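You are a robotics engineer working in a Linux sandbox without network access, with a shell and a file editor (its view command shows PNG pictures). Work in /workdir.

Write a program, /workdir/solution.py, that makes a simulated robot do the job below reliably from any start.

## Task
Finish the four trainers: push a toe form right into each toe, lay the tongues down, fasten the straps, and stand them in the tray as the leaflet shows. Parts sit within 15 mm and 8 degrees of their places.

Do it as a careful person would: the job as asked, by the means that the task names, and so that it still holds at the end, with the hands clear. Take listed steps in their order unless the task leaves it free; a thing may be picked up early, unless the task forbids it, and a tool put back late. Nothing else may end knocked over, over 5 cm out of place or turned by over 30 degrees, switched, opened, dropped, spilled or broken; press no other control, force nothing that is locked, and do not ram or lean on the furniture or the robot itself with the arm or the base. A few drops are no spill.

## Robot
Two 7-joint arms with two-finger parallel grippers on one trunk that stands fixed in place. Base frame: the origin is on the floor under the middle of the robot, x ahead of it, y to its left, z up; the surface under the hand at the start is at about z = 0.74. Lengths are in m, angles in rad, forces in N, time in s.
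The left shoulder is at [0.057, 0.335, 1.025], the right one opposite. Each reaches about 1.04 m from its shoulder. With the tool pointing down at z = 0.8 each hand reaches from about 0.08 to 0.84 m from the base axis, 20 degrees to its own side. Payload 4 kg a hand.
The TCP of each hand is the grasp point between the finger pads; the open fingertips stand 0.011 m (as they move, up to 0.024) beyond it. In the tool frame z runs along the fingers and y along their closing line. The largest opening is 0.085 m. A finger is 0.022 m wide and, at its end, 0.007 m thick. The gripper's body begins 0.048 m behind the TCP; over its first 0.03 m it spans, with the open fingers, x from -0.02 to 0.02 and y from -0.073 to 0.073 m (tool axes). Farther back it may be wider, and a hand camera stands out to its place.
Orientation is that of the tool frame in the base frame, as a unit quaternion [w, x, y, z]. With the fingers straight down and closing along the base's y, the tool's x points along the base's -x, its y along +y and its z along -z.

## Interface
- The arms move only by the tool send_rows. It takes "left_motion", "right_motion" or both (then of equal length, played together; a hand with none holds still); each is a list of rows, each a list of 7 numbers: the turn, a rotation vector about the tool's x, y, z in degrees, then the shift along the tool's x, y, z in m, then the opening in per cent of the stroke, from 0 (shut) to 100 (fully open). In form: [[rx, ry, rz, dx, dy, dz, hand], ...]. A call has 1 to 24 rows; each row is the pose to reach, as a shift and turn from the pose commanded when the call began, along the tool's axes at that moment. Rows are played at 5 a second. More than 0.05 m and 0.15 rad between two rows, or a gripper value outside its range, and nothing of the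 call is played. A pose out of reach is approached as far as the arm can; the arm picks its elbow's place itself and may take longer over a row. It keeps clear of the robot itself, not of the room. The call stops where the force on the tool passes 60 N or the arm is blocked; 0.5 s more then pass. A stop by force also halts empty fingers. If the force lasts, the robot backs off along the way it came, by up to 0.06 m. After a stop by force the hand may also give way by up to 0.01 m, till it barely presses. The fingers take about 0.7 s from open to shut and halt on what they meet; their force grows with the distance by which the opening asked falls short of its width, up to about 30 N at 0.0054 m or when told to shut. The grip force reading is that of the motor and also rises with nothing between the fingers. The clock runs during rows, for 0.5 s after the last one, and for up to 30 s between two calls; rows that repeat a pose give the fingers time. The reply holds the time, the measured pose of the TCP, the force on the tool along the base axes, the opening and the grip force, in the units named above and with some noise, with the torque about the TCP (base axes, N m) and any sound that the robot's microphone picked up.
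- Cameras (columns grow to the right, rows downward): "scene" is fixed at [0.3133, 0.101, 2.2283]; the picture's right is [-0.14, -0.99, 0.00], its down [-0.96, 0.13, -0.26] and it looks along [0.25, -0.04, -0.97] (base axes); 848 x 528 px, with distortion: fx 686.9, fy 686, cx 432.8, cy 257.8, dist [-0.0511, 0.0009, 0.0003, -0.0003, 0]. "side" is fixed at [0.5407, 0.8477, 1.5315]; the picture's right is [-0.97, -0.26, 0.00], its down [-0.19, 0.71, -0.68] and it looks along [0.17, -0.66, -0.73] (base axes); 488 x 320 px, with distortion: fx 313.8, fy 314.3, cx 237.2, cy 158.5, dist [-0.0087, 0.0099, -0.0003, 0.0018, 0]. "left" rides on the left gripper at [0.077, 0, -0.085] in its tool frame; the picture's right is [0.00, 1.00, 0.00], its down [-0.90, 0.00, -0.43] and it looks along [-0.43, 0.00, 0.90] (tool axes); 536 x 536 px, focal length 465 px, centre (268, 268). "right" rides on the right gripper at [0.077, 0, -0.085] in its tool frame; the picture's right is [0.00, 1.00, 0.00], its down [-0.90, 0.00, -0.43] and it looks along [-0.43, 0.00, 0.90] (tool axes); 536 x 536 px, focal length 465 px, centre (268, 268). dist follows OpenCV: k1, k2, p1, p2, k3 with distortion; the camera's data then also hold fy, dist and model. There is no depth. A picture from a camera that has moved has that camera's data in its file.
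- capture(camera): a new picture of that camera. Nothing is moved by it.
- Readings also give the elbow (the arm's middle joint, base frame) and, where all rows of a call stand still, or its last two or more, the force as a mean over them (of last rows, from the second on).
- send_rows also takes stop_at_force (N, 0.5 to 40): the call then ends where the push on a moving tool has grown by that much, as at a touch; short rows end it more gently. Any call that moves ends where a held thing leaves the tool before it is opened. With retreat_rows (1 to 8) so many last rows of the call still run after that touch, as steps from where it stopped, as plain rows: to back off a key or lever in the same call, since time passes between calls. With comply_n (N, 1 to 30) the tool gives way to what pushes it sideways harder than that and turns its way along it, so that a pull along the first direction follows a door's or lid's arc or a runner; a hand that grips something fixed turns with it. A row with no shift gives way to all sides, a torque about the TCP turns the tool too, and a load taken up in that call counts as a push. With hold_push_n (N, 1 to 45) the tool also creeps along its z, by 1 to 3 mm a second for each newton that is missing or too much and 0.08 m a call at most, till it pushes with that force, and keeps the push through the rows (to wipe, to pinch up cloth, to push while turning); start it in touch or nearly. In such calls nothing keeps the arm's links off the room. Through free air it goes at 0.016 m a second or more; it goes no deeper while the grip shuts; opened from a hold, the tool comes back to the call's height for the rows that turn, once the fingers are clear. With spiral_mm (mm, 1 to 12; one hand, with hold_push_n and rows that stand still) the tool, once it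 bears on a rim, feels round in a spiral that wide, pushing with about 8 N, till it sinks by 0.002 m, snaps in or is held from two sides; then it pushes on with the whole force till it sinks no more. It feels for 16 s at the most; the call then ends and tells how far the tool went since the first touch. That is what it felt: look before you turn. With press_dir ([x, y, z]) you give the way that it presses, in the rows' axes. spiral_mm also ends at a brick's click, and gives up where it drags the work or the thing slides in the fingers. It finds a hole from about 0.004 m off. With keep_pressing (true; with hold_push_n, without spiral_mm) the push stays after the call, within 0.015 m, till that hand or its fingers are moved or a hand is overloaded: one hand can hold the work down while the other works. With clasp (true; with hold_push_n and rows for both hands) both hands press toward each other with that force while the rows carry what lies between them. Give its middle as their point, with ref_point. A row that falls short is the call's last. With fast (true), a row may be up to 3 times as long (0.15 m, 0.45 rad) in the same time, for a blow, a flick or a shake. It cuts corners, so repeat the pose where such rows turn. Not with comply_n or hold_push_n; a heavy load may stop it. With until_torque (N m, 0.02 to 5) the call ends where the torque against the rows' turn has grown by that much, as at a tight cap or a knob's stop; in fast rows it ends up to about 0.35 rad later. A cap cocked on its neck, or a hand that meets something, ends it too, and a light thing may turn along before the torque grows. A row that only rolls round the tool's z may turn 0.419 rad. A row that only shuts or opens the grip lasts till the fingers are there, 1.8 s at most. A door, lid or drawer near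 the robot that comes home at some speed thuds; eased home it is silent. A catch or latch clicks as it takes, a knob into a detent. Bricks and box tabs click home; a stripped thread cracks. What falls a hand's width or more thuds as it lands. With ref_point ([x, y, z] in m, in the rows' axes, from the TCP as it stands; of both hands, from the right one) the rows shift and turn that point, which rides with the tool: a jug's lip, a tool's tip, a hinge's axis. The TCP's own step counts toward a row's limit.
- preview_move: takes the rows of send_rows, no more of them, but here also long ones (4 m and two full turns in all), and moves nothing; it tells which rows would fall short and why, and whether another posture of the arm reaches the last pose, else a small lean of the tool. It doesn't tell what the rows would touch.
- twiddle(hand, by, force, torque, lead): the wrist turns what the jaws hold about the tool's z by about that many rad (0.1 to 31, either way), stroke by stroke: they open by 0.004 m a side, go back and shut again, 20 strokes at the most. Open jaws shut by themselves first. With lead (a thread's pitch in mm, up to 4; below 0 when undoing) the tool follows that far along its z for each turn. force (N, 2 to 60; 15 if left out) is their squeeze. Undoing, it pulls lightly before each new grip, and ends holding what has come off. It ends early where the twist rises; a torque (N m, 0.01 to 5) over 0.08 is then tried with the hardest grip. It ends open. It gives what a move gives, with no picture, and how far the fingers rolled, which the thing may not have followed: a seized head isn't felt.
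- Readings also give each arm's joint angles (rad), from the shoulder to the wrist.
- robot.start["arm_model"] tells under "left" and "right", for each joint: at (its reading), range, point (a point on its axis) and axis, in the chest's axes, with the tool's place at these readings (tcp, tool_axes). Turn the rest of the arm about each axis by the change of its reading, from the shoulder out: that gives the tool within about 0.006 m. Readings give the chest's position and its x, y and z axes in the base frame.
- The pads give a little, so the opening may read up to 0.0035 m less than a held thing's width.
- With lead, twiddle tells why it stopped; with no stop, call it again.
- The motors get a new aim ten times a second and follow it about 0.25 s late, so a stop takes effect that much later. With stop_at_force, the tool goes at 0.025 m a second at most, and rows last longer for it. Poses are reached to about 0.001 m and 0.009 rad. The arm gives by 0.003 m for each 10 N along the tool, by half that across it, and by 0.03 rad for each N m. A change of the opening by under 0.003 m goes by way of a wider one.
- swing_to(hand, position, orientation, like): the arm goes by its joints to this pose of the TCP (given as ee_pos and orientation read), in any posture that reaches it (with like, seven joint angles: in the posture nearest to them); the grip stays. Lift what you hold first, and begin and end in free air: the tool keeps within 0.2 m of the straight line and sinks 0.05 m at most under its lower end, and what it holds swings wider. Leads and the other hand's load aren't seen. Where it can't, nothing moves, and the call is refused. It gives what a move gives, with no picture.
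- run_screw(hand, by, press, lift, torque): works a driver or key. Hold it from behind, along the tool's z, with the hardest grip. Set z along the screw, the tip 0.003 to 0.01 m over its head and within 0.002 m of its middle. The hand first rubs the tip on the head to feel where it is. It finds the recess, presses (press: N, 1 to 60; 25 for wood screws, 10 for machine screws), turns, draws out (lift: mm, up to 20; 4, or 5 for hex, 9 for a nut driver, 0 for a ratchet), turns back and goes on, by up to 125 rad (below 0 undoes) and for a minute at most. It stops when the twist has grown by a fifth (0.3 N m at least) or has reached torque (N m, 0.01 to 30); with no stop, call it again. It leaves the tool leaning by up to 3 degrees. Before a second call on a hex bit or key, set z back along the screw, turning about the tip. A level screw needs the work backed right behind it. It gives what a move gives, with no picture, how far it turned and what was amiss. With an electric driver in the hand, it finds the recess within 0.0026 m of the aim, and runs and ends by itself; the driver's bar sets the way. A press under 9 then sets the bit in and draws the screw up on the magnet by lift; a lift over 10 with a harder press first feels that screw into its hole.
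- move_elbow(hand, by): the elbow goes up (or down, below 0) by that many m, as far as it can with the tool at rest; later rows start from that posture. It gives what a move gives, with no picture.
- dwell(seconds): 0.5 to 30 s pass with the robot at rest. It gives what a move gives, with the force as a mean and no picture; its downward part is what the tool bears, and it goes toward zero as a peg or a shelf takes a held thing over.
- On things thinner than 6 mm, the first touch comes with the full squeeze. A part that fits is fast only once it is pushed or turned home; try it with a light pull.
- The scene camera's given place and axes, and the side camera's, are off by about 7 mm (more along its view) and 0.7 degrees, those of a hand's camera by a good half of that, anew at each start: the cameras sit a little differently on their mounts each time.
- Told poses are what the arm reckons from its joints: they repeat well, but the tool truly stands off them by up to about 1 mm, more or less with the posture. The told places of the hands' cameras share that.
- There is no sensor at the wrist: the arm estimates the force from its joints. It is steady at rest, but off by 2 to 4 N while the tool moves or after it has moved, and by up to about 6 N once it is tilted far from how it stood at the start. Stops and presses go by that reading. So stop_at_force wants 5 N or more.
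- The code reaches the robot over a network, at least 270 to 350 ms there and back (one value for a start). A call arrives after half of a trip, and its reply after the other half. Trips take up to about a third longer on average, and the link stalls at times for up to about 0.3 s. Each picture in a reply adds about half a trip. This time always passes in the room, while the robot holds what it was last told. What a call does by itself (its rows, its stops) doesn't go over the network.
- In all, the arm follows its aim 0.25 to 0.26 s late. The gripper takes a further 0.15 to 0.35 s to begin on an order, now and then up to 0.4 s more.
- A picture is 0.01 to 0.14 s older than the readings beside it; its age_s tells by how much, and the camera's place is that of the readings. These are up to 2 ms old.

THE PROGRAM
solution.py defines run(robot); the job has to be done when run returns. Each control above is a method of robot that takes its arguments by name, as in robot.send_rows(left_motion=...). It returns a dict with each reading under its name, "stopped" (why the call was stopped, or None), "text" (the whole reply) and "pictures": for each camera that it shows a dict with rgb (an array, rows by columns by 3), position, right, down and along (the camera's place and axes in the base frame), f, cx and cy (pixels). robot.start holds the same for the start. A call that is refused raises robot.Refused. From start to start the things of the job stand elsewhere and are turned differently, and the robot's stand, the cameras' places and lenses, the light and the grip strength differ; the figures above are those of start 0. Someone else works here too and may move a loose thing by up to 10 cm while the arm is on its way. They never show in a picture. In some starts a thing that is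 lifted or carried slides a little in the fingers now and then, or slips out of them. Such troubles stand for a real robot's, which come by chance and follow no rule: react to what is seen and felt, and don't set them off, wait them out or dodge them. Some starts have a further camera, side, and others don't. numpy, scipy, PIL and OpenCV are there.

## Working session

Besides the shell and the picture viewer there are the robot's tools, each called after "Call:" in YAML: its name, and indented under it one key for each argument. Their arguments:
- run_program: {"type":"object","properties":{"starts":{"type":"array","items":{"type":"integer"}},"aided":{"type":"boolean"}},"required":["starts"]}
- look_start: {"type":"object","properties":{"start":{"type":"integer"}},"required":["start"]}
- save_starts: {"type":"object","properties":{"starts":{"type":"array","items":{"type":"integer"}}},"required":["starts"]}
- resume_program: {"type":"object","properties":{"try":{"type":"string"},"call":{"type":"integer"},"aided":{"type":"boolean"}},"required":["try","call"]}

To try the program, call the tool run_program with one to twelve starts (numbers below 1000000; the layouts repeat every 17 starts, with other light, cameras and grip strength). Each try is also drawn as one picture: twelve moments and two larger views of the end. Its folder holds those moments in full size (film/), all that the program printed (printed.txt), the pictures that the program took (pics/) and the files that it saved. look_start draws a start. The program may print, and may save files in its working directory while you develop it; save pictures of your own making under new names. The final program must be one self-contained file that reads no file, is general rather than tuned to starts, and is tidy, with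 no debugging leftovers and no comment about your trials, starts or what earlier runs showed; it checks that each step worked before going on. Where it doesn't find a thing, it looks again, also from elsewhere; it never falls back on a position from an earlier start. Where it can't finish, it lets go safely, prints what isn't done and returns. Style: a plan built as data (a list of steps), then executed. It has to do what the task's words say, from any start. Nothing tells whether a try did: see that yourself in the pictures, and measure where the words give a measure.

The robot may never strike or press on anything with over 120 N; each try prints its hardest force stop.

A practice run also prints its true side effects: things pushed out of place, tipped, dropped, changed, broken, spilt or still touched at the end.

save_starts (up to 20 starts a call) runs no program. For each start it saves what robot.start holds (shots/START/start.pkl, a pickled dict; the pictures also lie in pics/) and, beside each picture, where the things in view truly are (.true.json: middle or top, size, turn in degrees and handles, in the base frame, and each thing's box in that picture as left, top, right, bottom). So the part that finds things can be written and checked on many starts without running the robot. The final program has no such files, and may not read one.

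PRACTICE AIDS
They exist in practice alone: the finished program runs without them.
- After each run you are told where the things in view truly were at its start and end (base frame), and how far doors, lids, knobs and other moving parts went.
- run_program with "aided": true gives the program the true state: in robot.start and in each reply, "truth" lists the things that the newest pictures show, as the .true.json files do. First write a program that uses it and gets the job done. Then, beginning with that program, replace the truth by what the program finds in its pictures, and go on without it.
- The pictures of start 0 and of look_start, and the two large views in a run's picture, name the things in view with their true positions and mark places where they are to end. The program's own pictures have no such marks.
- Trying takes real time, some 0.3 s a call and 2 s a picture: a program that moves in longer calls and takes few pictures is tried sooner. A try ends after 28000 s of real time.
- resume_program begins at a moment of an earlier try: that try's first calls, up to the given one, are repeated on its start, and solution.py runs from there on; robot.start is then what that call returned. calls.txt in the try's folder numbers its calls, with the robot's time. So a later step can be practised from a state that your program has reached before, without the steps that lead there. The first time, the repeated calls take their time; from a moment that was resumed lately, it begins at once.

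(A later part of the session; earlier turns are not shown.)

```bash
cd /workdir && cat dev/log.py dev/build.sh dev/ed.py dev/env.py; cat dev/s.py dev/p.sh dev/d.sh dev/planall.sh; ls dev
```

```text
# ======================= development logging (not part of the solution) =======================
import pickle as _pk, copy as _cp, time as _tm, traceback as _tb, sys as _sys
class _Spy:
    def __init__(s, r): s.r = r; s.start = r.start; s.Refused = r.Refused; s.n = 0; s.t = 0; s.truth = []; s.prev = {}; s.worker = None; s.hold = (None,); s.setbacks = 0
    def __getattr__(s, name):
        f = getattr(s.r, name)
        def call(**kw):
            s.n += 1
            try: rep = f(**kw)
            except s.r.Refused as e:
                print(f'   #{s.n} REFUSED {name} {e}'); raise
            s.t = rep.get('t', s.t)
            if rep.get('truth'): s.truth = rep['truth']; s.watch()
            odd = [l for l in rep['text'].split('\n') if l and not l.startswith(('left_', 'right_', 'chest', 't:', 'stops so')) and 'joints allow' not in l]
            if name != 'capture' and (odd or rep['stopped']):
                h = kw.get('hand') or ('left' if 'left_motion' in kw else 'right')
                print(f'   #{s.n} {name}', ' | '.join(odd)[:260], rep[h + '_contact_force'])
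            if name != 'capture' and s.worker and s.truth and hasattr(s.worker, 'bench'):
                try: s.detail(name, kw, rep)
                except Exception as e: print('LOG', repr(e))
            if name == 'capture':
                w = s.worker; h = [h for h in w.hands if h.side == kw['camera']][0]
                stack = [f.name for f in _tb.extract_stack()][::-1]
                tag = '<'.join(n for n in stack[1:stack.index('run')] if n not in ('capture', 'picture', 'call', 'show', 'wrapper', '<listcomp>', '<genexpr>'))
                dump = lambda t: (type(t).__name__, {k: v for k, v in vars(t).items() if k != 'seat'})
                _pk.dump(dict(tag=tag, t=s.t, shot={k: v for k, v in rep['pictures'][h.side].items() if k != 'rgb'}, side=h.side, mount=h.mount, gap=h.gap, load=dump(h.load) if h.load else None, things=[dump(t) for t in w.bench.things()], truth=s.truth), open(f'cap_{s.n:03d}.pkl', 'wb'))
            return rep
        return call
    def detail(s, name, kw, rep):
        side = kw.get('hand') or ('left' if 'left_motion' in kw else 'right'); h = [h for h in s.worker.hands if h.side == side][0]
        w, x, y, z = rep[side + '_orientation']; T = pose(rep[side + '_ee_pos'], Rotation.from_quat((x, y, z, w)).as_matrix())
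        stack = [f for f in _tb.extract_stack() if hasattr(Worker, f.name)]
        out = f'#{s.n} t{s.t:.0f} {stack[-1].name}:{stack[-1].lineno} {side[0]} {np.round(T[:3,3],3)} g{1000*rep[side + "_finger_gap"]:.1f} F{rep[side + "_contact_force"]}'
        near = sorted((t for t in s.truth if 'yaw' in t and t['name'] != 'pair tray'), key=lambda t: math.dist(t['centre'], T[:3, 3]))
        if h.load:
            want = 'toe form' if isinstance(h.load, Form) else str(h.load); P = T @ h.load.pose
            t = [t for t in near if t['name'] == want]
            if t:
                t = t[0]; off = np.round(1000 * carry(inverse(P), t['centre']) - (0, 0, 20 if want == 'toe form' else 53)); tilt = t['tilt'] - math.degrees(math.acos(min(1, P[2, 2])))
                out += f' inhand {off} dtilt {tilt:.0f} dyaw {wrapped(t["yaw"] + 90 - heading(P)):.0f}'
                key = np.r_[off, tilt / 2]
                if s.hold[0] is not h.load: s.hold = (h.load, np.zeros(4))
                if np.abs(key - s.hold[1]).max() > 4: print('      INHAND', out); s.hold = (h.load, key)
        shoe = [t for t in near if t['name'].endswith('trainer')]
        if shoe and math.dist(shoe[0]['centre'], T[:3, 3]) < 0.16:
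            k = [k for k in s.worker.bench.shoes if str(k) == shoe[0]['name']]
            if k: out += ' | ' + s.about(k[0])
        open('detail.txt', 'a').write(out + '\n')
    def watch(s):
        k = 0
        for t in s.truth:
            if 'yaw' not in t: continue
            key = t['name']
            if key == 'toe form':
                key += str(k); k += 1
                if sum(u['name'] == 'toe form' for u in s.truth) < 4: continue
            p = np.array(t['centre']); q = s.prev.get(key); s.prev[key] = p
            if q is not None and np.linalg.norm(p - q) > 0.006 and q[2] < 0.80 and p[2] < 0.80 and not any(h.load and math.dist(h.pose[:3, 3], q) < 0.07 for h in s.worker.hands):
                print(f'      #{s.n} TRUE MOVE {key} {q} -> {p} yaw {t["yaw"]} tilt {t["tilt"]}')
    def about(s, thing):
        name = {'form': 'toe form', 'tray': 'pair tray'}.get(str(thing), str(thing))
        out = f'{thing} ({thing.pose[0,3]:.3f},{thing.pose[1,3]:.3f},{heading(thing.pose):.0f})'
        ts = [t for t in s.truth if t['name'] == name]
        if not ts: return out
        t = min(ts, key=lambda t: math.dist(t['centre'][:2], thing.pose[:2, 3])); T = level(*t['centre'][:2], t['yaw'] + 90, 0.74)
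        out += ' err(%.1f,%.1f,%.1f) z%.3f tilt%s' % (*(thing.pose[:2, 3] - T[:2, 3]) * 1000, wrapped(heading(thing.pose) - heading(T)), t['foot_top_z'][0], t['tilt'])
        if isinstance(thing, Shoe):
            out += ' T/S ' + str([k['now'] for part in ('tongue', 'strap') for k in s.truth if k['name'] == name[:-7] + part])
            for f in s.truth:
                if f['name'] == 'toe form' and math.dist(f['centre'], t['centre']) < 0.075:
                    out += f" form {np.round(carry(inverse(T), f['centre']) * 1000)} t{f['tilt']} y{wrapped(f['yaw'] - t['yaw']):.0f}"
        return out
def _wrap(name, spy):
    f = getattr(Worker, name)
    def show(a):
        if isinstance(a, Motion):
            R = a.legs[0].goals[-1]; g = a.purpose[0] if isinstance(a.purpose, tuple) else a.purpose
            pred = f' -> ({g[0,3]:.3f},{g[1,3]:.3f},{heading(g):.0f})' if isinstance(g, np.ndarray) else ''
            return pred + f'[{a.hand.side} cost {a.cost:.1f} at {np.round(R[:3,3],3)} yaw {heading(R):.0f} tilt {math.degrees(math.acos(-R[2,2])):.0f} roll {math.degrees(math.asin(R[2,1])):.0f}]'
        return getattr(a, 'side', None) if isinstance(a, Hand) else getattr(a, '__name__', str(a))
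    def wrapper(self, *a, **k):
        if name not in ('look_at', 'inspect'): print(f'#{spy.n} t{spy.t:.0f} {name}', *[show(x) for x in a if not isinstance(x, np.ndarray)])
        r = f(self, *a, **k)
        if name == 'look_at': print(f'  #{spy.n} saw', spy.about(a[0]))
        if name == 'inspect': print('       state', *(('None', 0) if not a[0].seat else ('UP', 0) if a[0].seat.standing else (a[0].seat.shortfall, a[0].seat.skew)), int(a[0].tongue_down), int(a[0].strapped))
        if name == 'recover':
            spy.setbacks = spy.setbacks + 1
            if spy.setbacks > 14: raise RuntimeError('too many setbacks')
        return r
    setattr(Worker, name, wrapper)
_run = run
def run(robot):
    spy = _Spy(robot); init = Worker.__init__
    def spied(self, r): spy.worker = self; init(self, r)
    Worker.__init__ = spied
    for n in ('look_at', 'inspect', 'move_form', 'insert_form', 'put_back', 'nudge_form', 'put_form_in', 'stroke', 'ease_form', 'move_shoe', 'search', 'recover', 'read_label', 'right_shoe', 'right_form'):
        if hasattr(Worker, n): _wrap(n, spy)
    try: _run(spy)
    except Exception: print(_tb.format_exc())
    print('END', spy.n, 'calls', spy.t, 's; cpu', round(_tm.process_time()))
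    print('\n' * 2490)
#!/bin/bash
# build.sh [log] : concatenates src/ into solution.py, with the development logging if asked
cd /workdir; cat src/*.py > solution.py; for x in "$@"; do cat dev/$x.py >> solution.py; done; python3 -c "import ast;ast.parse(open('solution.py').read())" && wc -l solution.py
def sub(p,a,b,cnt=1):
    p='/workdir/'+p; s=open(p).read(); assert a in s,(p,a); open(p,'w').write(s.replace(a,b,cnt))
def between(p,a,b,new):
    p='/workdir/'+p; s=open(p).read(); i=s.index(a); j=s.index(b,i) if b else len(s); open(p,'w').write(s[:i]+new+s[j:])
G,SH,V,A,PL,M,B,W,PN=['src/%s.py'%n for n in '1_geometry 2_shapes 3_vision 4_arms 5_planner 6_motions 7_bench 8_worker 9_plan'.split()]
"""loads the parts in src/ as one module namespace, for offline tests"""
import glob,sys,pickle,json,time
sys.path.insert(0,'/workdir/dev')
exec(compile(''.join(open(f).read() for f in sorted(glob.glob('/workdir/src/*.py'))),'solution','exec'))
from mont import mont
np.set_printoptions(precision=3,suppress=True,linewidth=220)
def true_pose(t): return level(t['centre'][0],t['centre'][1],t['yaw']+90,t['foot_top_z'][0])
def overlay(P,rgb,things):
    im=rgb[:,:,::-1].copy()
    for t in things:
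        if t is None: continue
        c=P.draw(t); c[c==1]=0
        e=(c!=np.roll(c,1,0))|(c!=np.roll(c,1,1)); im[e]=(0,0,255)
    return im
class FakeRobot:
    class Refused(Exception): pass
    def __init__(s,start): s.start=start
def layout(s):
    T={}
    for f in sorted(glob.glob(f'/workdir/shots/{s}/pics/*.true.json')):
        j=json.load(open(f)); j=j['things'] if isinstance(j,dict) and 'things' in j else j
        for t in j:
            if 'yaw' in t: T[(t['name'],round(t['centre'][0],2),round(t['centre'][1],2))]=t
    T=list(T.values())
    shoes=[Shoe(true_pose(t),t['name'].split()[0],1 if 'right' in t['name'] else -1) for t in T if t['name'].endswith('trainer')]
    forms=[Form(true_pose(t)) for t in T if t['name']=='toe form']
    tray=[Tray(true_pose(t)) for t in T if 'tray' in t['name']][0]
    R=FakeRobot(pickle.load(open(f'/workdir/shots/{s}/start.pkl','rb')))
    return R,shoes,forms,tray,Table(0.486 if tray.pose[0,3]<0.675 else 0.536,-0.482,0.782)
def caps(run):
    """the captures of a run: dicts with rgb filled in, keyed by call number"""
    fs=sorted(glob.glob(f'/workdir/runs/{run}/cap_*.pkl'),key=lambda f:int(f.split('_')[-1][:-4]))
    ps=sorted((p for p in glob.glob(f'/workdir/runs/{run}/pics/*.png') if '/000_' not in p),key=lambda p:int(p.split('/')[-1].split('_')[0]))
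    out={}
    for f,p in zip(fs,ps):
        d=pickle.load(open(f,'rb')); [v.pop(q,0) for k,v in d['things'] for q in ('filled','shortfall','skew','seat')]; d['png']=p; out[int(f.split('_')[-1][:-4])]=d
    assert len(fs)==len(ps),(len(fs),len(ps))
    return out
def rgb_of(d): return cv2.imread(d['png'])[:,:,::-1].copy()
def pic_of(d): return Picture(dict(d['shot'],rgb=rgb_of(d)),d['mount'],d['gap'])
def worker_at(run,n):
    d=caps(run)[n]; s=int(run.split('start')[1])%17
    R,shoes,forms,tray,table=layout(s); W=Worker(R); B=W.bench; B.table=table
    for k,v in d['things']:
        t=globals()[k](**v)
        if k=='Shoe': B.shoes.append(t)
        elif k=='Form': B.forms.append(t)
        elif k=='Tray': B.tray=t
        else: B.leaflet=t
    return W,B,d
def desc(t): return f'{t} ({t.pose[0,3]:.3f},{t.pose[1,3]:.3f},{t.pose[2,3]:.3f},{heading(t.pose):.0f})'
"""s.py RUN [start ...] : one compact line per try"""
import sys,re,glob
run=sys.argv[1]; want=sys.argv[2:]
for d in sorted(glob.glob(f'/workdir/runs/{run}_start*')):
    s=d.split('_start')[1]
    if want and s not in want: continue
    o=[]; last=None; act=None
    for l in open(d+'/printed.txt'):
        l=l.rstrip()
        if not l.strip(' .'): continue
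        m=re.match(r'#(\d+) t\d+ (\w+) ?(.*)',l)
        if m:
            n,fn,rest=m.groups()
            k={'insert_form':'P','move_form':'D','put_back':'back','pick_form':'P','set_form_down':'D','nudge_form':'N','search':'?','recover':None,'read_label':None,'move_shoe':'M','ease_form':'E','right_form':'RF','right_shoe':'RS'}.get(fn,fn)
            if fn=='put_form_in': k='\n  #'+n+' I:'+''.join(w[0] for w in rest.split()[:2])
            if fn=='stroke': k={'heel_strokes':'H','form_pushes':'U','form_presses':'S','tongue_strokes':'T','strap_strokes':'St'}.get(rest.split()[3],rest.split()[3])
            if 'form_tippings' in rest: k='Tip'
            if fn=='move_shoe': k='M'+''.join(w[0] for w in rest.split()[:2])
            if fn=='search': k='?'+''.join(w[0] for w in rest.split()[:2])
            if k: o.append(k); act=fn if fn!='search' else act
            if k in('T','St'): act=None
            continue
        m=re.match(r'  #(\d+) saw (\w)\w+ (\w)\w+ trainer.* form \[(.*?)\] (t\d+ y-?\d+)',l)
        if m:
            st='('+','.join(x.rstrip('.') for x in m.group(4).split())+' '+m.group(5)+')'
            if act in('pick_form','insert_form','stroke','put_form_in','ease_form'): o.append(st if st!=last else '='); last=st; act=None; show=True
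            else: show=False
            continue
        if l.startswith('  #') and 'saw' in l: show=False; continue
        if l.startswith('       state'):
            if show and o[-1]!='=': o[-1]+='s'+'/'.join(x.replace('.0','') for x in l.split()[1:3])
            continue
        if 'TRUE MOVE' in l:
            continue
        if 'INHAND' in l: o.append('~'); continue
        m=re.match(r'   #(\d+) (\w+) (.*)',l)
        if m:
            t=m.group(3); k='t' if 'as much as was asked' in t else 'LEFT' if 'left the' in t or 'leaves' in t else 'reach' if 'out of reach' in t else 'thud' if 'thud' in t else 'click' if 'click' in t else m.group(2)[:3]+':'+t[:40]
            if k!='click': o.append(k+('#'+m.group(1) if k!='t' else ''))
            continue
        if l.startswith('not done'): o.append('ND'); continue
        if l.startswith('END'): o.append('\n  '+l); continue
        if l.startswith(('  File','    ','Traceback')): continue
        o.append('['+l.split(': ')[-1].replace(' trainer','').replace('the ','').replace('is not where it was','moved').replace('found no way to','noway').replace('is nowhere to be seen','unseen').replace('has no proper hold','nohold')[:48]+']')
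    out=' '.join(o)
    out=re.sub(r'( \S+(?: \S+){0,9}?)\1{2,}',lambda m:m.group(1)+'...x%d'%(len(m.group(0))//len(m.group(1))),out)
    print('==',s,out)
#!/bin/bash
# p.sh run [from] [to]
cut -c1-400 /workdir/runs/$1/printed.txt | sed 's/the force on the tool changed by as much as was asked; the commanded pose now lies on the row.s line, as far along as the tool got/TOUCH/; s/; the commanded pose is now the measured one//; s/ trainer//g; s/send_rows stopped in //; s/ z0.740 tilt0//' | grep -v '^ *\.*$' | sed -z 's/\n *state/ =/g' | sed -n "${2:-1},${3:-\$}p" | cut -c1-200
#!/bin/bash
# d.sh run from to : detail lines
awk -v a=$2 -v b=$3 '{n=substr($1,2)+0; if(n>=a&&n<=b) print}' /workdir/runs/$1/detail.txt | sed -E 's/ trainer \([^)]*\)//; s/ z0.740 tilt0//; s/ +/ /g; s/\. / /g; s/\.\]/]/g'
#!/bin/bash
cd /workdir; export OMP_NUM_THREADS=1 OPENBLAS_NUM_THREADS=1
echo ${@:-$(seq 0 16)} | tr ' ' '\n' | xargs -P2 -I{} sh -c 'python3 dev/plantest.py {} 2>&1 | tail -1' | sort -n
build.sh
cal.py
crop.py
d.sh
e1.py
e2.py
e3.py
e4.py
e5.py
e6.py
e7.py
ed.py
env.py
errs.py
geo.py
inhand.py
last.sh
lay.py
leaflets.pkl
lib0.py
log.py
mont.py
mounts8.pkl
nudges.py
p.sh
picks.py
planall.sh
plantest.py
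s.py
show.py
slips.py
straps.py
t_glance.py
t_inspect.py
t_track.py
views9.pkl
x0.py
x1.py
x1_027.py
x1_030.py
x2.py
x3.py
xs.sh
```

```bash
cd /workdir && python3 dev/s.py 031; cat dev/plantest.py; cat dev/x0.py; free -m; nproc
```

```text
== 102 
  #29 I:br D P ~ t LEFT#64 (-6,1,84 t72 y4)sUP/0 E t (-2,1,84 t74 y4)sUP/0 Tip LEFT#88 (-17,-1,70 t35 y2)s45/-1 U (14,-3,42 t2 y-3)s35/0 U (52,2,43 t1 y0)s1/0 
  #117 I:bl P ~ t (-5,1,79 t53 y-1)sUP/0 E (-9,2,57 t19 y-1)s50/3 U (19,3,42 t2 y0)s30/2 U (52,0,43 t1 y0)s2/1 
  #175 I:gr D LEFT#184 ~ [right hand was stopped on its way] ?f 
  #192 I:gr N D D P ~ t (-9,-1,82 t63 y0)sUP/0 E t (-9,0,82 t62 y1)sUP/0 Tip (-5,-2,56 t15 y0)s48/-4 U (14,-3,42 t2 y-3)s35/-1 U (51,0,43 t1 y0)s2/-1 
  #307 I:gl D P ~ t (-8,1,82 t61 y2)sUP/0 E t (-1,1,77 t48 y-1)sUP/0 Tip (-8,1,57 t17 y-1)s51/1 U (26,2,42 t1 y0)s26/2 U (51,0,43 t1 y0)s3/0 T...x4 St St t St St Mgl Mgr Mbr Mbl t 
  END 598 calls 1549.7 s; cpu 143
== 121 
== 124 
  #27 I:br P LEFT#43 (-6,-1,56 t17 y1)s48/-1 U (14,-4,42 t2 y-7)s35/1 U (51,2,43 t1 y-3)s1/3 
  #72 I:bl N N D D P LEFT#143 (-1,2,54 t15 y0)s45/3 U (14,1,42 t2 y-2)s37/2 U (52,-1,43 t1 y-1)s1/-1 
  #173 I:gr N N [form moved] 
  #198 I:gr N D P (-5,-2,55 t17 y0)s47/-2 U (18,-2,42 t2 y-3)s32/-1 U (51,0,43 t1 y-1)s3/0 
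  #269 I:gl N N P LEFT#302 ~ [right hand was stopped on its way] ?f 
  #310 I:gl P LEFT#325 (-9,1,57 t18 y0)s51/3 U (28,3,42 t1 y0)s24/3 U (50,0,43 t1 y0)s1/1 T...x4 St...x4 t St...x11 t ND Mgr Mbr t Mbl 
  END 644 calls 1598.8 s; cpu 125
== 125 Mbr 
  #40 I:br N N D P ~ t (-1,-1,76 t47 y0)sUP/0 E (-6,-1,56 t18 y0)s49/-2 U (19,-3,42 t2 y0)s33/-3 U (51,2,43 t1 y0)s1/1 
  #136 I:bl N N D D P ~ t (-4,1,78 t50 y0)sUP/0 E (-12,-3,51 t19 y0)s61/-8 H (21,2,42 t2 y-3)s29/5 U (52,-3,43 t1 y0)s1/-1 
  #247 I:gr P [form moved] 
  #257 I:gr D P ~ t (-1,-1,76 t47 y0)sUP/0 E (-5,-2,56 t17 y0)s47/-1 U (26,-3,42 t1 y0)s24/-3 U (52,1,43 t1 y0)s1/1 
  #331 I:gl N...x8 P ~ (-13,2,58 t19 y1)s54/2 U (23,-0,42 t2 y2)s28/0 U (51,-1,43 t1 y1)s1/-2 T...x4 St...x4 Mgl Mgr Mbr Mbl 
  END 684 calls 1730.8 s; cpu 183
== 128 REF:swing_to it found no way there; nothing #23 REF:swing_to it found no way there; nothing #25 
  #30 I:br D D P ~ t (-8,-0,82 t63 y1)sUP/0 E t (-7,1,82 t62 y2)sUP/0 Tip (-12,-1,58 t19 y0)s56/-5 H t (-12,-2,58 t17 y-1)s55/-6 H (-10,-1,57 t17 y-1)s53/-5 U (26,-2,42 t1 y0)s24/-1 U (50,2,43 t1 y-2)s1/2 
  #149 I:bl N P ~ LEFT#178 (-11,-4,51 t19 y-1)s61/-9 H (20,2,42 t2 y-1)s31/3 U (51,-1,43 t1 y1)s2/-1 
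  #207 I:gr N D D P ~ t (-8,-1,81 t60 y-1)sUP/0 E t (-10,-1,81 t59 y-2)sUP/0 Tip (-11,-2,57 t18 y-1)s52/-2 U (41,-1,43 t1 y14)s9/-8 S (50,-1,43 t1 y13)s1/-9 U (53,-2,43 t2 y13)s-1/-9 S = U (52,-1,43 t2 y13)s-1/-8 S = U (52,-2,43 t1 y11)s-1/-9 S = U (52,-1,43 t2 y11)s-2/-7 ND 
  #398 I:gl N D D P ~ t (-6,1,79 t53 y0)sUP/0 E (-23,7,51 t19 y2)s71/11 H t (-23,6,51 t19 y-1)s71/11 H (-22,6,51 t19 y-2)s70/13 U = H (20,3,42 t2 y9)s30/-2 U (50,-2,43 t1 y5)s1/-6 U (50,-2,43 t1 y4)s2/-3 T...x3 St...x3 t St...x8 Mgl [noway move green left]...x12 ND Mbr t Mbl t 
  END 819 calls 2190.9 s; cpu 174
== 129 Mbr t 
  #40 I:br D D P (-13,-1,58 t20 y0)s55/-4 U (15,-3,42 t2 y-5)s35/0 U (51,0,43 t1 y0)s1/2 
  #118 I:bl N N t N D P (-12,2,58 t19 y0)s54/2 U (25,1,42 t1 y0)s25/2 U (51,-0,43 t1 y0)s1/-1 
  #214 I:gr D D P (-13,-2,58 t19 y0)s54/-2 U (26,-1,42 t1 y0)s26/-1 U (51,2,43 t1 y-1)s1/1 
  #291 I:gl N N D ~ [right hand nohold] ?f 
  #332 I:gl D LEFT#341 ~ [right hand was stopped on its way] ~ ?f 
  #349 I:gl D LEFT#358 ~ [right hand was stopped on its way] ?f 
  #366 I:gl D LEFT#375 ~ [right hand was stopped on its way] ?f 
  #383 I:gl D LEFT#392 ~ [right hand was stopped on its way] ?f 
  #400 I:gl D [right hand nohold] ?f 
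  #416 I:gl D LEFT#425 ~ [right hand was stopped on its way] ?f 
  #433 I:gl D LEFT#442 ~ [right hand was stopped on its way] ~ ?f 
  #450 I:gl D LEFT#459 ~ [right hand was stopped on its way] ?f 
  #467 I:gl D LEFT#476 ~ [right hand was stopped on its way] ?f 
  #484 I:gl D ~ [right hand nohold] ?f 
  #501 I:gl D ~ [right hand nohold] ?f ND T...x3 St...x3 Mgr Mbr Mbl 
  END 676 calls 1829.6 s; cpu 213
== 130 
== 131 REF:swing_to it found no way there; nothing #23 REF:swing_to it found no way there; nothing #25 
  #30 I:br D P LEFT#55 ~ [left hand was stopped on its way] ?f 
  #62 I:br ?f ?f [lost sight of form] ?f 
  #76 I:br ?f ?f [lost sight of form] ?f 
  #90 I:br ?f ?f [lost sight of form] ?f 
  #104 I:br ?f ?f [lost sight of form] ?f 
  #118 I:br ?f ?f [lost sight of form] ?f 
  #132 I:br D [left hand nohold] ~ back ?f 
  #150 I:br ?f D [left hand nohold] ~ back ?f 
  #172 I:br D [left hand nohold] ~ back ?f 
  #190 I:br D [left hand nohold] ~ back ?f 
  #208 I:br D [form moved] 
  #218 I:br D [form moved] ND 
  #230 I:bl D [form moved] 
  #240 I:bl D [form moved] 
  #250 I:bl D [left hand nohold] ~ back [left hand nohold] [During handling of above exception, another exce] [too many setbacks] 
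  END 263 calls 791.4 s; cpu 181
== 132 
  #29 I:br D D P LEFT#77 (-2,-2,55 t16 y-1)s45/-2 U (18,-3,42 t2 y-1)s32/-3 U (51,1,43 t1 y0)s0/2 
  #106 I:bl N D D P LEFT#166 (-6,1,56 t17 y-1)s49/0 U (19,2,42 t2 y1)s30/1 U (51,-1,43 t1 y0)s2/-1 
  #196 I:gr D D P (-14,-2,59 t20 y0)s55/-1 U (22,-2,42 t2 y0)s29/-4 U (51,-0,43 t1 y-1)s2/0 
  #274 I:gl N N D P ~ t (-2,1,77 t48 y0)sUP/0 E (-15,7,50 t18 y2)s64/10 H (20,3,42 t2 y9)s30/-1 U (50,-4,43 t1 y5)s1/-7 U (50,-3,43 t1 y4)s2/-4 T...x4 St...x4 Mgl Mgr Mbr Mbl 
  END 589 calls 1551.9 s; cpu 140
== 133 
  #29 I:br D t P (-14,-1,59 t19 y0)s55/-3 U (29,-3,42 t1 y-3)s23/-1 U (52,1,43 t1 y0)s0/1 
  #89 I:bl N D t P (-12,1,58 t19 y0)s53/1 U (26,1,42 t1 y1)s25/0 U (51,-1,43 t1 y1)s1/-1 
  #163 I:gr N D D P (-19,-7,51 t18 y-4)s68/-11 H (22,-4,42 t2 y-9)s30/1 U (51,3,43 t1 y-7)s1/7 U (51,2,43 t1 y-4)s2/2 Mgl 
  #275 I:gl N D D P (-11,2,57 t18 y1)s53/2 U (13,2,42 t2 y5)s38/1 U (51,-1,43 t1 y2)s2/-3 T...x3 t T St St t St St t Mgl t Mgr t Mbr Mbl 
  END 572 calls 1527.7 s; cpu 155
== 134 
  #29 I:br D P (-13,-2,58 t20 y-1)s54/-3 U (22,-2,42 t2 y-1)s28/-1 U (51,1,43 t1 y0)s2/0 
  #90 I:bl D D t P ~ (-10,2,57 t19 y2)s52/2 U (17,2,42 t2 y4)s32/0 U (51,-0,43 t1 y0)s2/1 
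  #168 I:gr P ~ (-17,-7,51 t18 y-3)s67/-10 H (21,-4,42 t2 y-9)s29/0 U (51,4,43 t1 y-5)s1/6 U (51,3,43 t1 y-4)s2/4 Mgl 
  #235 I:gl D P LEFT#259 ~ [right hand was stopped on its way] ?f [form unseen] 
  #294 I:gl ?f [form unseen] 
  #332 I:gl ?f [form unseen] 
  #370 I:gl ?f [form unseen] 
  #408 I:gl ?f [form unseen] 
  #446 I:gl ?f [form unseen] 
  #484 I:gl ?f [form unseen] 
  #522 I:gl ?f [form unseen] 
  #560 I:gl ?f [form unseen] 
  #598 I:gl ?f [form unseen] 
  #636 I:gl ?f [form unseen] ND (51,1,43 t1 y0)s1/0 T T t T St...x3 Mgr Mgr Mbl ~ t Mbr 
  END 849 calls 2180.2 s; cpu 220
== 135 
import sys; sys.path.insert(0,'/workdir/dev')
from env import *
c=lambda m: ' - ' if m is None else f'{m.hand.side[0]}{m.cost:.1f}'
def fake(W,o):
    B=W.bench; W.look_at=lambda t:None
    rows=lambda m:len(subdivided(m.legs[2].goals[-1],m.legs[3].goals+m.legs[4].goals,0.04))
    h=lambda m:round(1000*(m.legs[3].goals[0][2,3]-m.legs[1].goals[0][2,3]))
    def ins(f,s,m): o.append('I'+c(m)+f'[{rows(m)}r h{h(m)}]'); B.forms.remove(f)
    def down(f,m): o.append('D'+c(m)+f'[g{m.purpose[0].cost:.1f} {rows(m)}r h{h(m)}]'); B.forms.remove(f); B.forms.append(Form(m.purpose[1]))
    def nudge(f,m):
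        require(m,'nudge'); o.append('N'+c(m)+f'({wrapped(heading(m.purpose)-heading(f.pose)):.0f},{(m.purpose-f.pose)[0,3]*1000:+.0f},{(m.purpose-f.pose)[1,3]*1000:+.0f})'); f.pose=m.purpose
    def mv(sh,m): o.append('M'+c(m)+f'[{m.purpose[0].width*1000:.0f},{apart(sh.pose,m.purpose[1])[0]*1000:.0f},h{(m.legs[3].goals[0][2,3]-m.legs[1].goals[0][2,3])*1000:.0f}]'); sh.pose=m.purpose[1]
    W.insert_form,W.move_form,W.nudge_form,W.move_shoe=ins,down,nudge,mv
if __name__=='__main__':
  for a in sys.argv[1:]:
    if '@' in a:
        W,B,d=worker_at('028_start'+a.split('@')[0],int(a.split('@')[1])); shoes=B.shoes
    else:
        s=int(a); R,shoes,forms,tray,table=layout(s); W=Worker(R); B=W.bench; B.table,B.shoes,B.forms,B.tray=table,shoes,forms,tray
        B.leaflet=Leaflet(pickle.load(open('/workdir/dev/leaflets.pkl','rb'))[s]); B.leaflet.pose[0,3]=max(B.leaflet.pose[0,3],0.915)
    o=[]; t0=time.process_time(); fake(W,o)
    plan=make_plan(W)
    for st in plan[4-len(B.forms):4]:
      try: W.fill(st.shoe); o.append('|')
      except Setback as e: o.append('FAIL '+str(e)+str([desc(f) for f in B.forms]))
    print(a,' '.join(o),f'{time.process_time()-t0:.0f}s',flush=True)


# ================= experiment base =================
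_ARM = {'left': {'at': [-0.57561, 0.56165, -1.17914, 1.59453, 0.52849, 1.34443, 2.47069], 'range': [[-3.05433, 3.05433], [-2.19911, 2.19911], [-3.05433, 3.05433], [0.03491, 2.53073], [-3.05433, 3.05433], [-2.04204, 2.04204], [-3.05433, 3.05433]], 'point': [[0.06, 0.33, -0.1284], [0.0571, 0.3345, 0.0], [0.1476, 0.4008, 0.1781], [0.2387, 0.4571, 0.3593], [0.395, 0.326, 0.3159], [0.4757, 0.2616, 0.2922], [0.4757, 0.2613, 0.1248]], 'axis': [[0.0, 0.0, -1.0], [-0.5444, 0.8388, 0.0], [0.4467, 0.2899, 0.8464], [0.4484, 0.7461, -0.4922], [0.7634, -0.6062, -0.2233], [0.6217, 0.7832, -0.0008], [0.0004, -0.0013, -1.0]], 'slides': [False, False, False, False, False, False, False], 'tcp': [0.4757, 0.2611, -0.0173], 'tool_axes': [[-1.0, 0.0001, -0.0004], [0.0001, 1.0, -0.0013], [0.0004, -0.0013, -1.0]]}, 'right': {'at': [-0.02723, 0.55519, -0.70023, 1.28439, 0.34872, 1.42087, 2.49146], 'range': [[-3.05433, 3.05433], [-2.19911, 2.19911], [-3.05433, 3.05433], [0.03491, 2.53073], [-3.05433, 3.05433], [-2.04204, 2.04204], [-3.05433, 3.05433]], 'point': [[0.06, -0.33, -0.1284], [0.0599, -0.3354, 0.0], [0.1705, -0.3448, 0.1788], [0.278, -0.3428, 0.3597], [0.4391, -0.2134, 0.3314], [0.5225, -0.1501, 0.3158], [0.5226, -0.1494, 0.1484]], 'axis': [[0.0, 0.0, 1.0], [0.0272, 0.9996, 0.0], [-0.5269, 0.0143, -0.8498], [-0.5266, 0.7793, 0.3396], [-0.7888, -0.5969, 0.1466], [-0.6032, 0.7976, 0.0018], [-0.0012, -0.0031, 1.0]], 'slides': [False, False, False, False, False, False, False], 'tcp': [0.5228, -0.149, 0.0063], 'tool_axes': [[-1.0, 0.0027, -0.0012], [0.0027, 1.0, 0.0031], [0.0012, 0.0031, -1.0]]}}
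np.set_printoptions(precision=1, suppress=True, linewidth=200)
import traceback as _tb
class Spy:
    def __init__(s, r):
        s.r = r; s.start = dict(r.start); s.start.setdefault('arm_model', _ARM); s.Refused = r.Refused; s.n = 0; s.truth = s.start.get('truth', []); s.rep = s.start
    def __getattr__(s, name):
        f = getattr(s.r, name)
        def call(**kw):
            s.n += 1; rep = f(**kw)
            if name != 'capture': s.rep = rep
            if rep.get('truth'): s.truth = rep['truth']
            if rep['stopped']: print('   #%d STOP' % s.n, str(rep['stopped'])[:70])
            return rep
        return call
    def named(s, name): return [t for t in s.truth if t['name'] == name]
    def frame(s, t): return level(*t['centre'][:2], t['yaw'] + 90, 0.74)
    def form_near(s, p): return min(s.named('toe form'), key=lambda t: math.dist(t['centre'], p))
    def part(s, shoe, name):
        t = s.named(shoe[:-7] + name); return t[0]['now'] if t else -99
    def state(s, shoe, T0, hand):
        t = s.named(shoe)[0]; T = s.frame(t); f = s.form_near(np.array(t['centre']) + (0, 0, 0.03))
        return 'shoe d%s y%.0f t%d | form %s t%d y%.0f | col %.0f %.0f str %.0f ton %.0f | F%s g%.1f' % (carry(inverse(T0), t['centre'])[:2].round(3) * 1000, wrapped(heading(T) - heading(T0)), t['tilt'],
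            (carry(inverse(T), f['centre']) * 1000).round(), f['tilt'], wrapped(f['yaw'] + 90 - heading(T)), s.part(shoe, 'inner collar'), s.part(shoe, 'outer collar'), s.part(shoe, 'strap'), s.part(shoe, 'tongue'), s.rep[hand.side + '_contact_force'], hand.gap * 1000)
def truth_worker(spy):
    W = Worker(spy); B = W.bench; spy.capture(camera='scene'); refresh(W, spy); return W
def refresh(W, spy):
    B = W.bench; P = lambda t: level(*t['centre'][:2], t['yaw'] + 90, t['foot_top_z'][0])
    for t in spy.truth:
        if t['name'].endswith('trainer'):
            old = [s for s in B.shoes if str(s) == t['name']]
            if old: old[0].pose = P(t)
            else: B.shoes.append(Shoe(P(t), t['name'].split()[0], 1 if 'right' in t['name'] else -1))
    B.forms = [Form(P(t)) for t in spy.named('toe form') if t['foot_top_z'][0] < 0.75]
    if spy.named('pair tray'): B.tray = Tray(P(spy.named('pair tray')[0]))
    B.table = Table(0.486 if B.tray.pose[0, 3] < 0.675 else 0.536, -0.482, 0.782)
def run(robot):
    spy = Spy(robot)
    try: experiment(spy)
    except Exception: print(_tb.format_exc())
    print('\n' * 2490)
               total        used        free      shared  buff/cache   available
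Mem:            3984         347        3464          13         410        3636
Swap:              0           0           0
2
```

```bash
cd /workdir && for s in 102 125 128 132 129; do echo == $s; grep -E "insert_form|work_fork" runs/031_start$s/detail.txt | sed -E 's/ trainer \([^)]*\)//; s/ z0.740 tilt0//; s/ +/ /g; s/\. / /g; s/\.\]/]/g; s/err\([^)]*\)//; s/T\/S \[[^]]*\]//' | head -14 | cut -c1-170; done
```

```text
== 102
#56 t208 insert_form:1636 l [0.659 0.539 0.885] g47.6 F[0.5, 0.6, 0.7] inhand [ 1 -0 -1] dtilt -0 dyaw -1 | blue right  
#57 t212 insert_form:1637 l [0.668 0.539 0.855] g47.1 F[1.1, 1.2, -0.7] inhand [ 2 0 -0] dtilt 26 dyaw -0 | blue right   form [-15 -0 98] t72 y1
#58 t214 work_fork:1760 l [0.668 0.539 0.855] g60.7 F[0.8, 1.0, -0.3] | blue right   form [-15 -0 98] t72 y1
#59 t217 work_fork:1761 l [0.626 0.541 0.879] g60.7 F[1.8, 0.7, -1.0] | blue right   form [-15 -0 98] t72 y1
#60 t219 work_fork:1760 l [0.626 0.541 0.879] g49.2 F[1.6, 0.7, -1.0] | blue right   form [-15 -0 98] t72 y1
#61 t220 work_fork:1760 l [0.627 0.541 0.879] g49.2 F[1.7, 0.7, -0.9] | blue right   form [-15 -0 98] t72 y1
#62 t223 work_fork:1761 l [0.634 0.541 0.865] g49.2 F[-0.2, -0.1, 1.0] | blue right   form [-8 0 83] t73 y1
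#63 t225 work_fork:1760 l [0.634 0.541 0.864] g49.7 F[0.2, 0.2, 0.5] | blue right   form [-8 -1 83] t73 y1
#64 t226 work_fork:1761 l [0.63 0.542 0.874] g48.1 F[1.7, 0.7, -0.4] | blue right   form [-6 1 84] t72 y4
#65 t228 work_fork:1761 l [0.623 0.542 0.887] g48.1 F[0.1, 1.2, -1.7] | blue right   form [-6 1 84] t72 y4
#73 t248 work_fork:1761 l [0.625 0.543 0.878] g60.7 F[-0.4, 0.0, 1.1] | blue right   form [-6 1 84] t72 y4
#74 t250 work_fork:1760 l [0.625 0.543 0.879] g41.6 F[0.1, 0.0, 0.4] | blue right   form [-6 1 83] t72 y3
#75 t252 work_fork:1761 l [0.63 0.543 0.879] g42.3 F[1.1, -0.1, -0.5] | blue right   form [-2 2 84] t74 y4
#76 t254 work_fork:1760 l [0.63 0.544 0.879] g48.3 F[0.9, 0.1, -0.3] | blue right   form [-2 1 84] t74 y4
== 125
#90 t255 insert_form:1636 l [0.674 0.513 0.884] g47.5 F[-2.9, -1.1, 0.8] inhand [ 1 1 -0] dtilt 0 dyaw 1 | blue right  
#91 t259 insert_form:1637 l [0.684 0.513 0.855] g47.3 F[-2.0, -0.6, -0.8] inhand [ 1 -0 -0] dtilt 18 dyaw -0 | blue right   form [-16 -1 99] t64 y0
#92 t260 work_fork:1760 l [0.684 0.513 0.855] g60.7 F[-2.8, -0.7, -0.6] | blue right   form [-16 -1 99] t64 y0
#93 t264 work_fork:1761 l [0.641 0.514 0.879] g60.7 F[-2.1, -2.4, -0.6] | blue right   form [-16 -1 99] t64 y0
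#94 t266 work_fork:1760 l [0.641 0.513 0.879] g47.5 F[-1.6, -3.1, -1.0] | blue right   form [-16 -1 99] t64 y0
#95 t267 work_fork:1760 l [0.641 0.513 0.879] g47.5 F[-1.8, -2.7, -1.2] | blue right   form [-16 -1 99] t64 y0
#96 t270 work_fork:1761 l [0.648 0.513 0.858] g47.5 F[-1.2, -1.1, 0.1] | blue right   form [-13 -1 81] t58 y0
#97 t272 work_fork:1760 l [0.646 0.513 0.857] g48.0 F[-1.0, -2.0, 0.2] | blue right   form [-1 -1 76] t47 y0
#98 t274 work_fork:1761 l [0.635 0.514 0.887] g48.0 F[-1.7, -0.6, -1.7] | blue right   form [-1 -1 76] t47 y0
#106 t294 work_fork:1761 l [0.648 0.514 0.879] g60.7 F[-1.2, -1.0, 1.4] | blue right   form [-1 -1 76] t47 y0
#107 t296 work_fork:1760 l [0.648 0.514 0.879] g37.9 F[-1.8, -1.1, 0.6] | blue right   form [-1 -1 76] t47 y0
#108 t299 work_fork:1761 l [0.656 0.514 0.849] g37.7 F[-2.1, -1.8, 2.1] | blue right   form [-7 -1 56] t17 y0
#109 t301 work_fork:1760 l [0.656 0.514 0.849] g47.5 F[-2.6, -0.6, 3.2] | blue right   form [-6 -1 56] t17 y0
#110 t303 work_fork:1761 l [0.644 0.513 0.887] g47.5 F[-1.7, -1.2, -0.3] | blue right   form [-6 -1 56] t18 y0
== 128
#73 t235 insert_form:1636 l [0.636 0.592 0.884] g48.4 F[-0.6, -2.0, 1.8] inhand [ 3 -0 1] dtilt -1 dyaw 1 | blue right  
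#74 t238 insert_form:1637 l [0.639 0.601 0.855] g48.0 F[1.9, 0.8, 0.9] inhand [ 3 -1 -1] dtilt 19 dyaw 0 | blue right   form [-15 1 97] t65 y1
#75 t240 work_fork:1760 l [0.639 0.601 0.855] g60.8 F[1.1, -0.9, 1.5] | blue right   form [-15 1 97] t65 y1
#76 t244 work_fork:1761 l [0.622 0.563 0.878] g60.8 F[0.4, -1.7, -0.2] | blue right   form [-15 1 97] t65 y1
#77 t246 work_fork:1760 l [0.622 0.563 0.878] g46.8 F[1.0, -0.5, -0.1] | blue right   form [-13 1 96] t64 y1
#78 t248 work_fork:1760 l [0.622 0.563 0.878] g46.8 F[1.0, -0.6, -0.3] | blue right   form [-13 1 96] t64 y1
#79 t250 work_fork:1761 l [0.624 0.568 0.864] g46.4 F[0.8, -1.5, 1.2] | blue right   form [-8 1 82] t63 y2
#80 t252 work_fork:1760 l [0.625 0.568 0.864] g48.0 F[0.4, -2.3, 1.1] | blue right   form [-8 -0 82] t63 y1
#81 t254 work_fork:1761 l [0.621 0.559 0.887] g48.0 F[0.4, -1.0, 0.3] | blue right   form [-8 -0 82] t63 y1
#89 t279 work_fork:1761 l [0.621 0.564 0.878] g61.2 F[0.3, -0.6, 2.5] | blue right   form [-8 -0 82] t63 y1
#90 t281 work_fork:1760 l [0.621 0.564 0.878] g38.0 F[1.4, -1.2, 3.0] | blue right   form [-8 1 82] t63 y1
#91 t283 work_fork:1761 l [0.624 0.568 0.872] g41.6 F[1.2, -2.4, 0.8] | blue right   form [-8 1 82] t61 y2
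#92 t285 work_fork:1760 l [0.624 0.569 0.872] g48.4 F[-0.1, -2.8, -0.2] | blue right   form [-7 1 82] t62 y2
#93 t286 work_fork:1761 l [0.618 0.562 0.888] g48.4 F[0.7, -0.3, -0.6] | blue right   form [-7 1 82] t62 y2
== 132
#71 t217 insert_form:1636 l [0.663 0.517 0.884] g47.9 F[1.5, -0.7, 1.4] inhand [ 0 -0 -0] dtilt -0 dyaw 0 | blue right  
#72 t221 insert_form:1637 l [0.673 0.518 0.855] g47.9 F[2.6, -0.4, 0.4] inhand [-0 0 0] dtilt 3 dyaw 0 | blue right   form [-15 1 100] t49 y1
#73 t223 work_fork:1760 l [0.673 0.518 0.855] g61.2 F[2.4, -0.2, 0.6] | blue right   form [-15 1 100] t50 y1
#74 t226 work_fork:1761 l [0.631 0.514 0.879] g61.2 F[-0.1, -0.4, 1.3] | blue right   form [-15 1 100] t50 y1
#75 t228 work_fork:1760 l [0.631 0.514 0.878] g42.8 F[-1.0, 0.4, 1.6] | blue right   form [-15 1 99] t49 y0
#76 t230 work_fork:1760 l [0.631 0.514 0.878] g42.8 F[-1.2, 0.5, 1.8] | blue right   form [-15 1 99] t49 y0
#77 t232 work_fork:1761 l [0.638 0.514 0.856] g38.4 F[1.7, 1.1, -0.9] | blue right   form [-3 -2 55] t16 y0
#78 t234 work_fork:1761 l [0.639 0.515 0.85 ] g38.4 F[-1.5, -0.9, 3.3] | blue right   form [-3 -2 55] t16 y-1
#79 t236 work_fork:1760 l [0.639 0.515 0.85 ] g48.3 F[-1.5, 0.1, 3.2] | blue right   form [-2 -2 55] t16 y-1
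#80 t238 work_fork:1761 l [0.626 0.514 0.888] g48.3 F[0.5, -0.4, -0.5] | blue right   form [-2 -2 55] t16 y-1
#160 t461 insert_form:1636 l [0.697 0.366 0.884] g47.9 F[0.7, -0.5, 1.1] inhand [-0 -0 0] dtilt -0 dyaw -1 | blue left  
#161 t465 insert_form:1637 l [0.707 0.368 0.855] g47.9 F[1.1, 0.3, -1.2] inhand [ 1 0 -0] dtilt 3 dyaw -1 | blue left   form [-15 0 99] t49 y-1
#162 t467 work_fork:1760 l [0.706 0.368 0.855] g61.2 F[0.2, 1.0, -1.2] | blue left   form [-16 0 100] t50 y0
#163 t470 work_fork:1761 l [0.664 0.364 0.879] g61.2 F[0.9, 0.1, -0.2] | blue left   form [-16 0 100] t50 y0
== 129
#84 t249 insert_form:1636 l [0.663 0.54 0.884] g47.7 F[0.9, -0.4, 1.2] inhand [-0 0 0] dtilt 0 dyaw -0 | blue right  
#85 t253 insert_form:1637 l [0.669 0.546 0.855] g47.7 F[2.2, -0.5, -1.1] inhand [ 1 0 -0] dtilt 5 dyaw -0 | blue right   form [-16 -1 99] t51 y0
#86 t255 work_fork:1760 l [0.669 0.546 0.855] g60.8 F[1.8, -0.6, -0.8] | blue right   form [-16 -1 99] t51 y0
#87 t258 work_fork:1761 l [0.639 0.517 0.879] g60.8 F[1.1, 1.0, -0.4] | blue right   form [-16 -1 99] t51 y0
#88 t261 work_fork:1760 l [0.639 0.517 0.878] g43.2 F[1.3, 0.5, 0.0] | blue right   form [-15 -1 99] t51 y-1
#89 t262 work_fork:1760 l [0.639 0.517 0.878] g43.2 F[1.2, 0.7, -0.1] | blue right   form [-15 -1 99] t51 y-1
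#90 t265 work_fork:1761 l [0.645 0.522 0.849] g43.2 F[-0.8, -1.4, 3.9] | blue right   form [-2 -1 76] t41 y-1
#91 t267 work_fork:1760 l [0.644 0.523 0.848] g48.0 F[0.2, -0.2, 3.1] | blue right   form [-13 -1 58] t19 y0
#92 t270 work_fork:1761 l [0.636 0.515 0.888] g48.3 F[0.7, -1.3, -1.4] | blue right   form [-13 -1 58] t20 y0
#179 t498 insert_form:1636 l [0.68 0.372 0.885] g48.0 F[1.4, -0.6, 0.1] inhand [-0 1 0] dtilt 0 dyaw 0 | blue left  
#180 t502 insert_form:1637 l [0.69 0.371 0.855] g48.0 F[2.8, -0.1, -3.1] inhand [-0 1 1] dtilt 7 dyaw 0 | blue left   form [-16 0 100] t53 y0
#181 t504 work_fork:1760 l [0.69 0.371 0.855] g61.1 F[2.2, -0.3, -2.7] | blue left   form [-16 1 100] t53 y0
#182 t507 work_fork:1761 l [0.648 0.373 0.878] g61.1 F[0.7, -0.1, -2.4] | blue left   form [-16 1 100] t53 y0
#183 t509 work_fork:1760 l [0.648 0.373 0.878] g44.8 F[0.6, -0.1, -2.4] | blue left   form [-15 1 100] t53 y0
```

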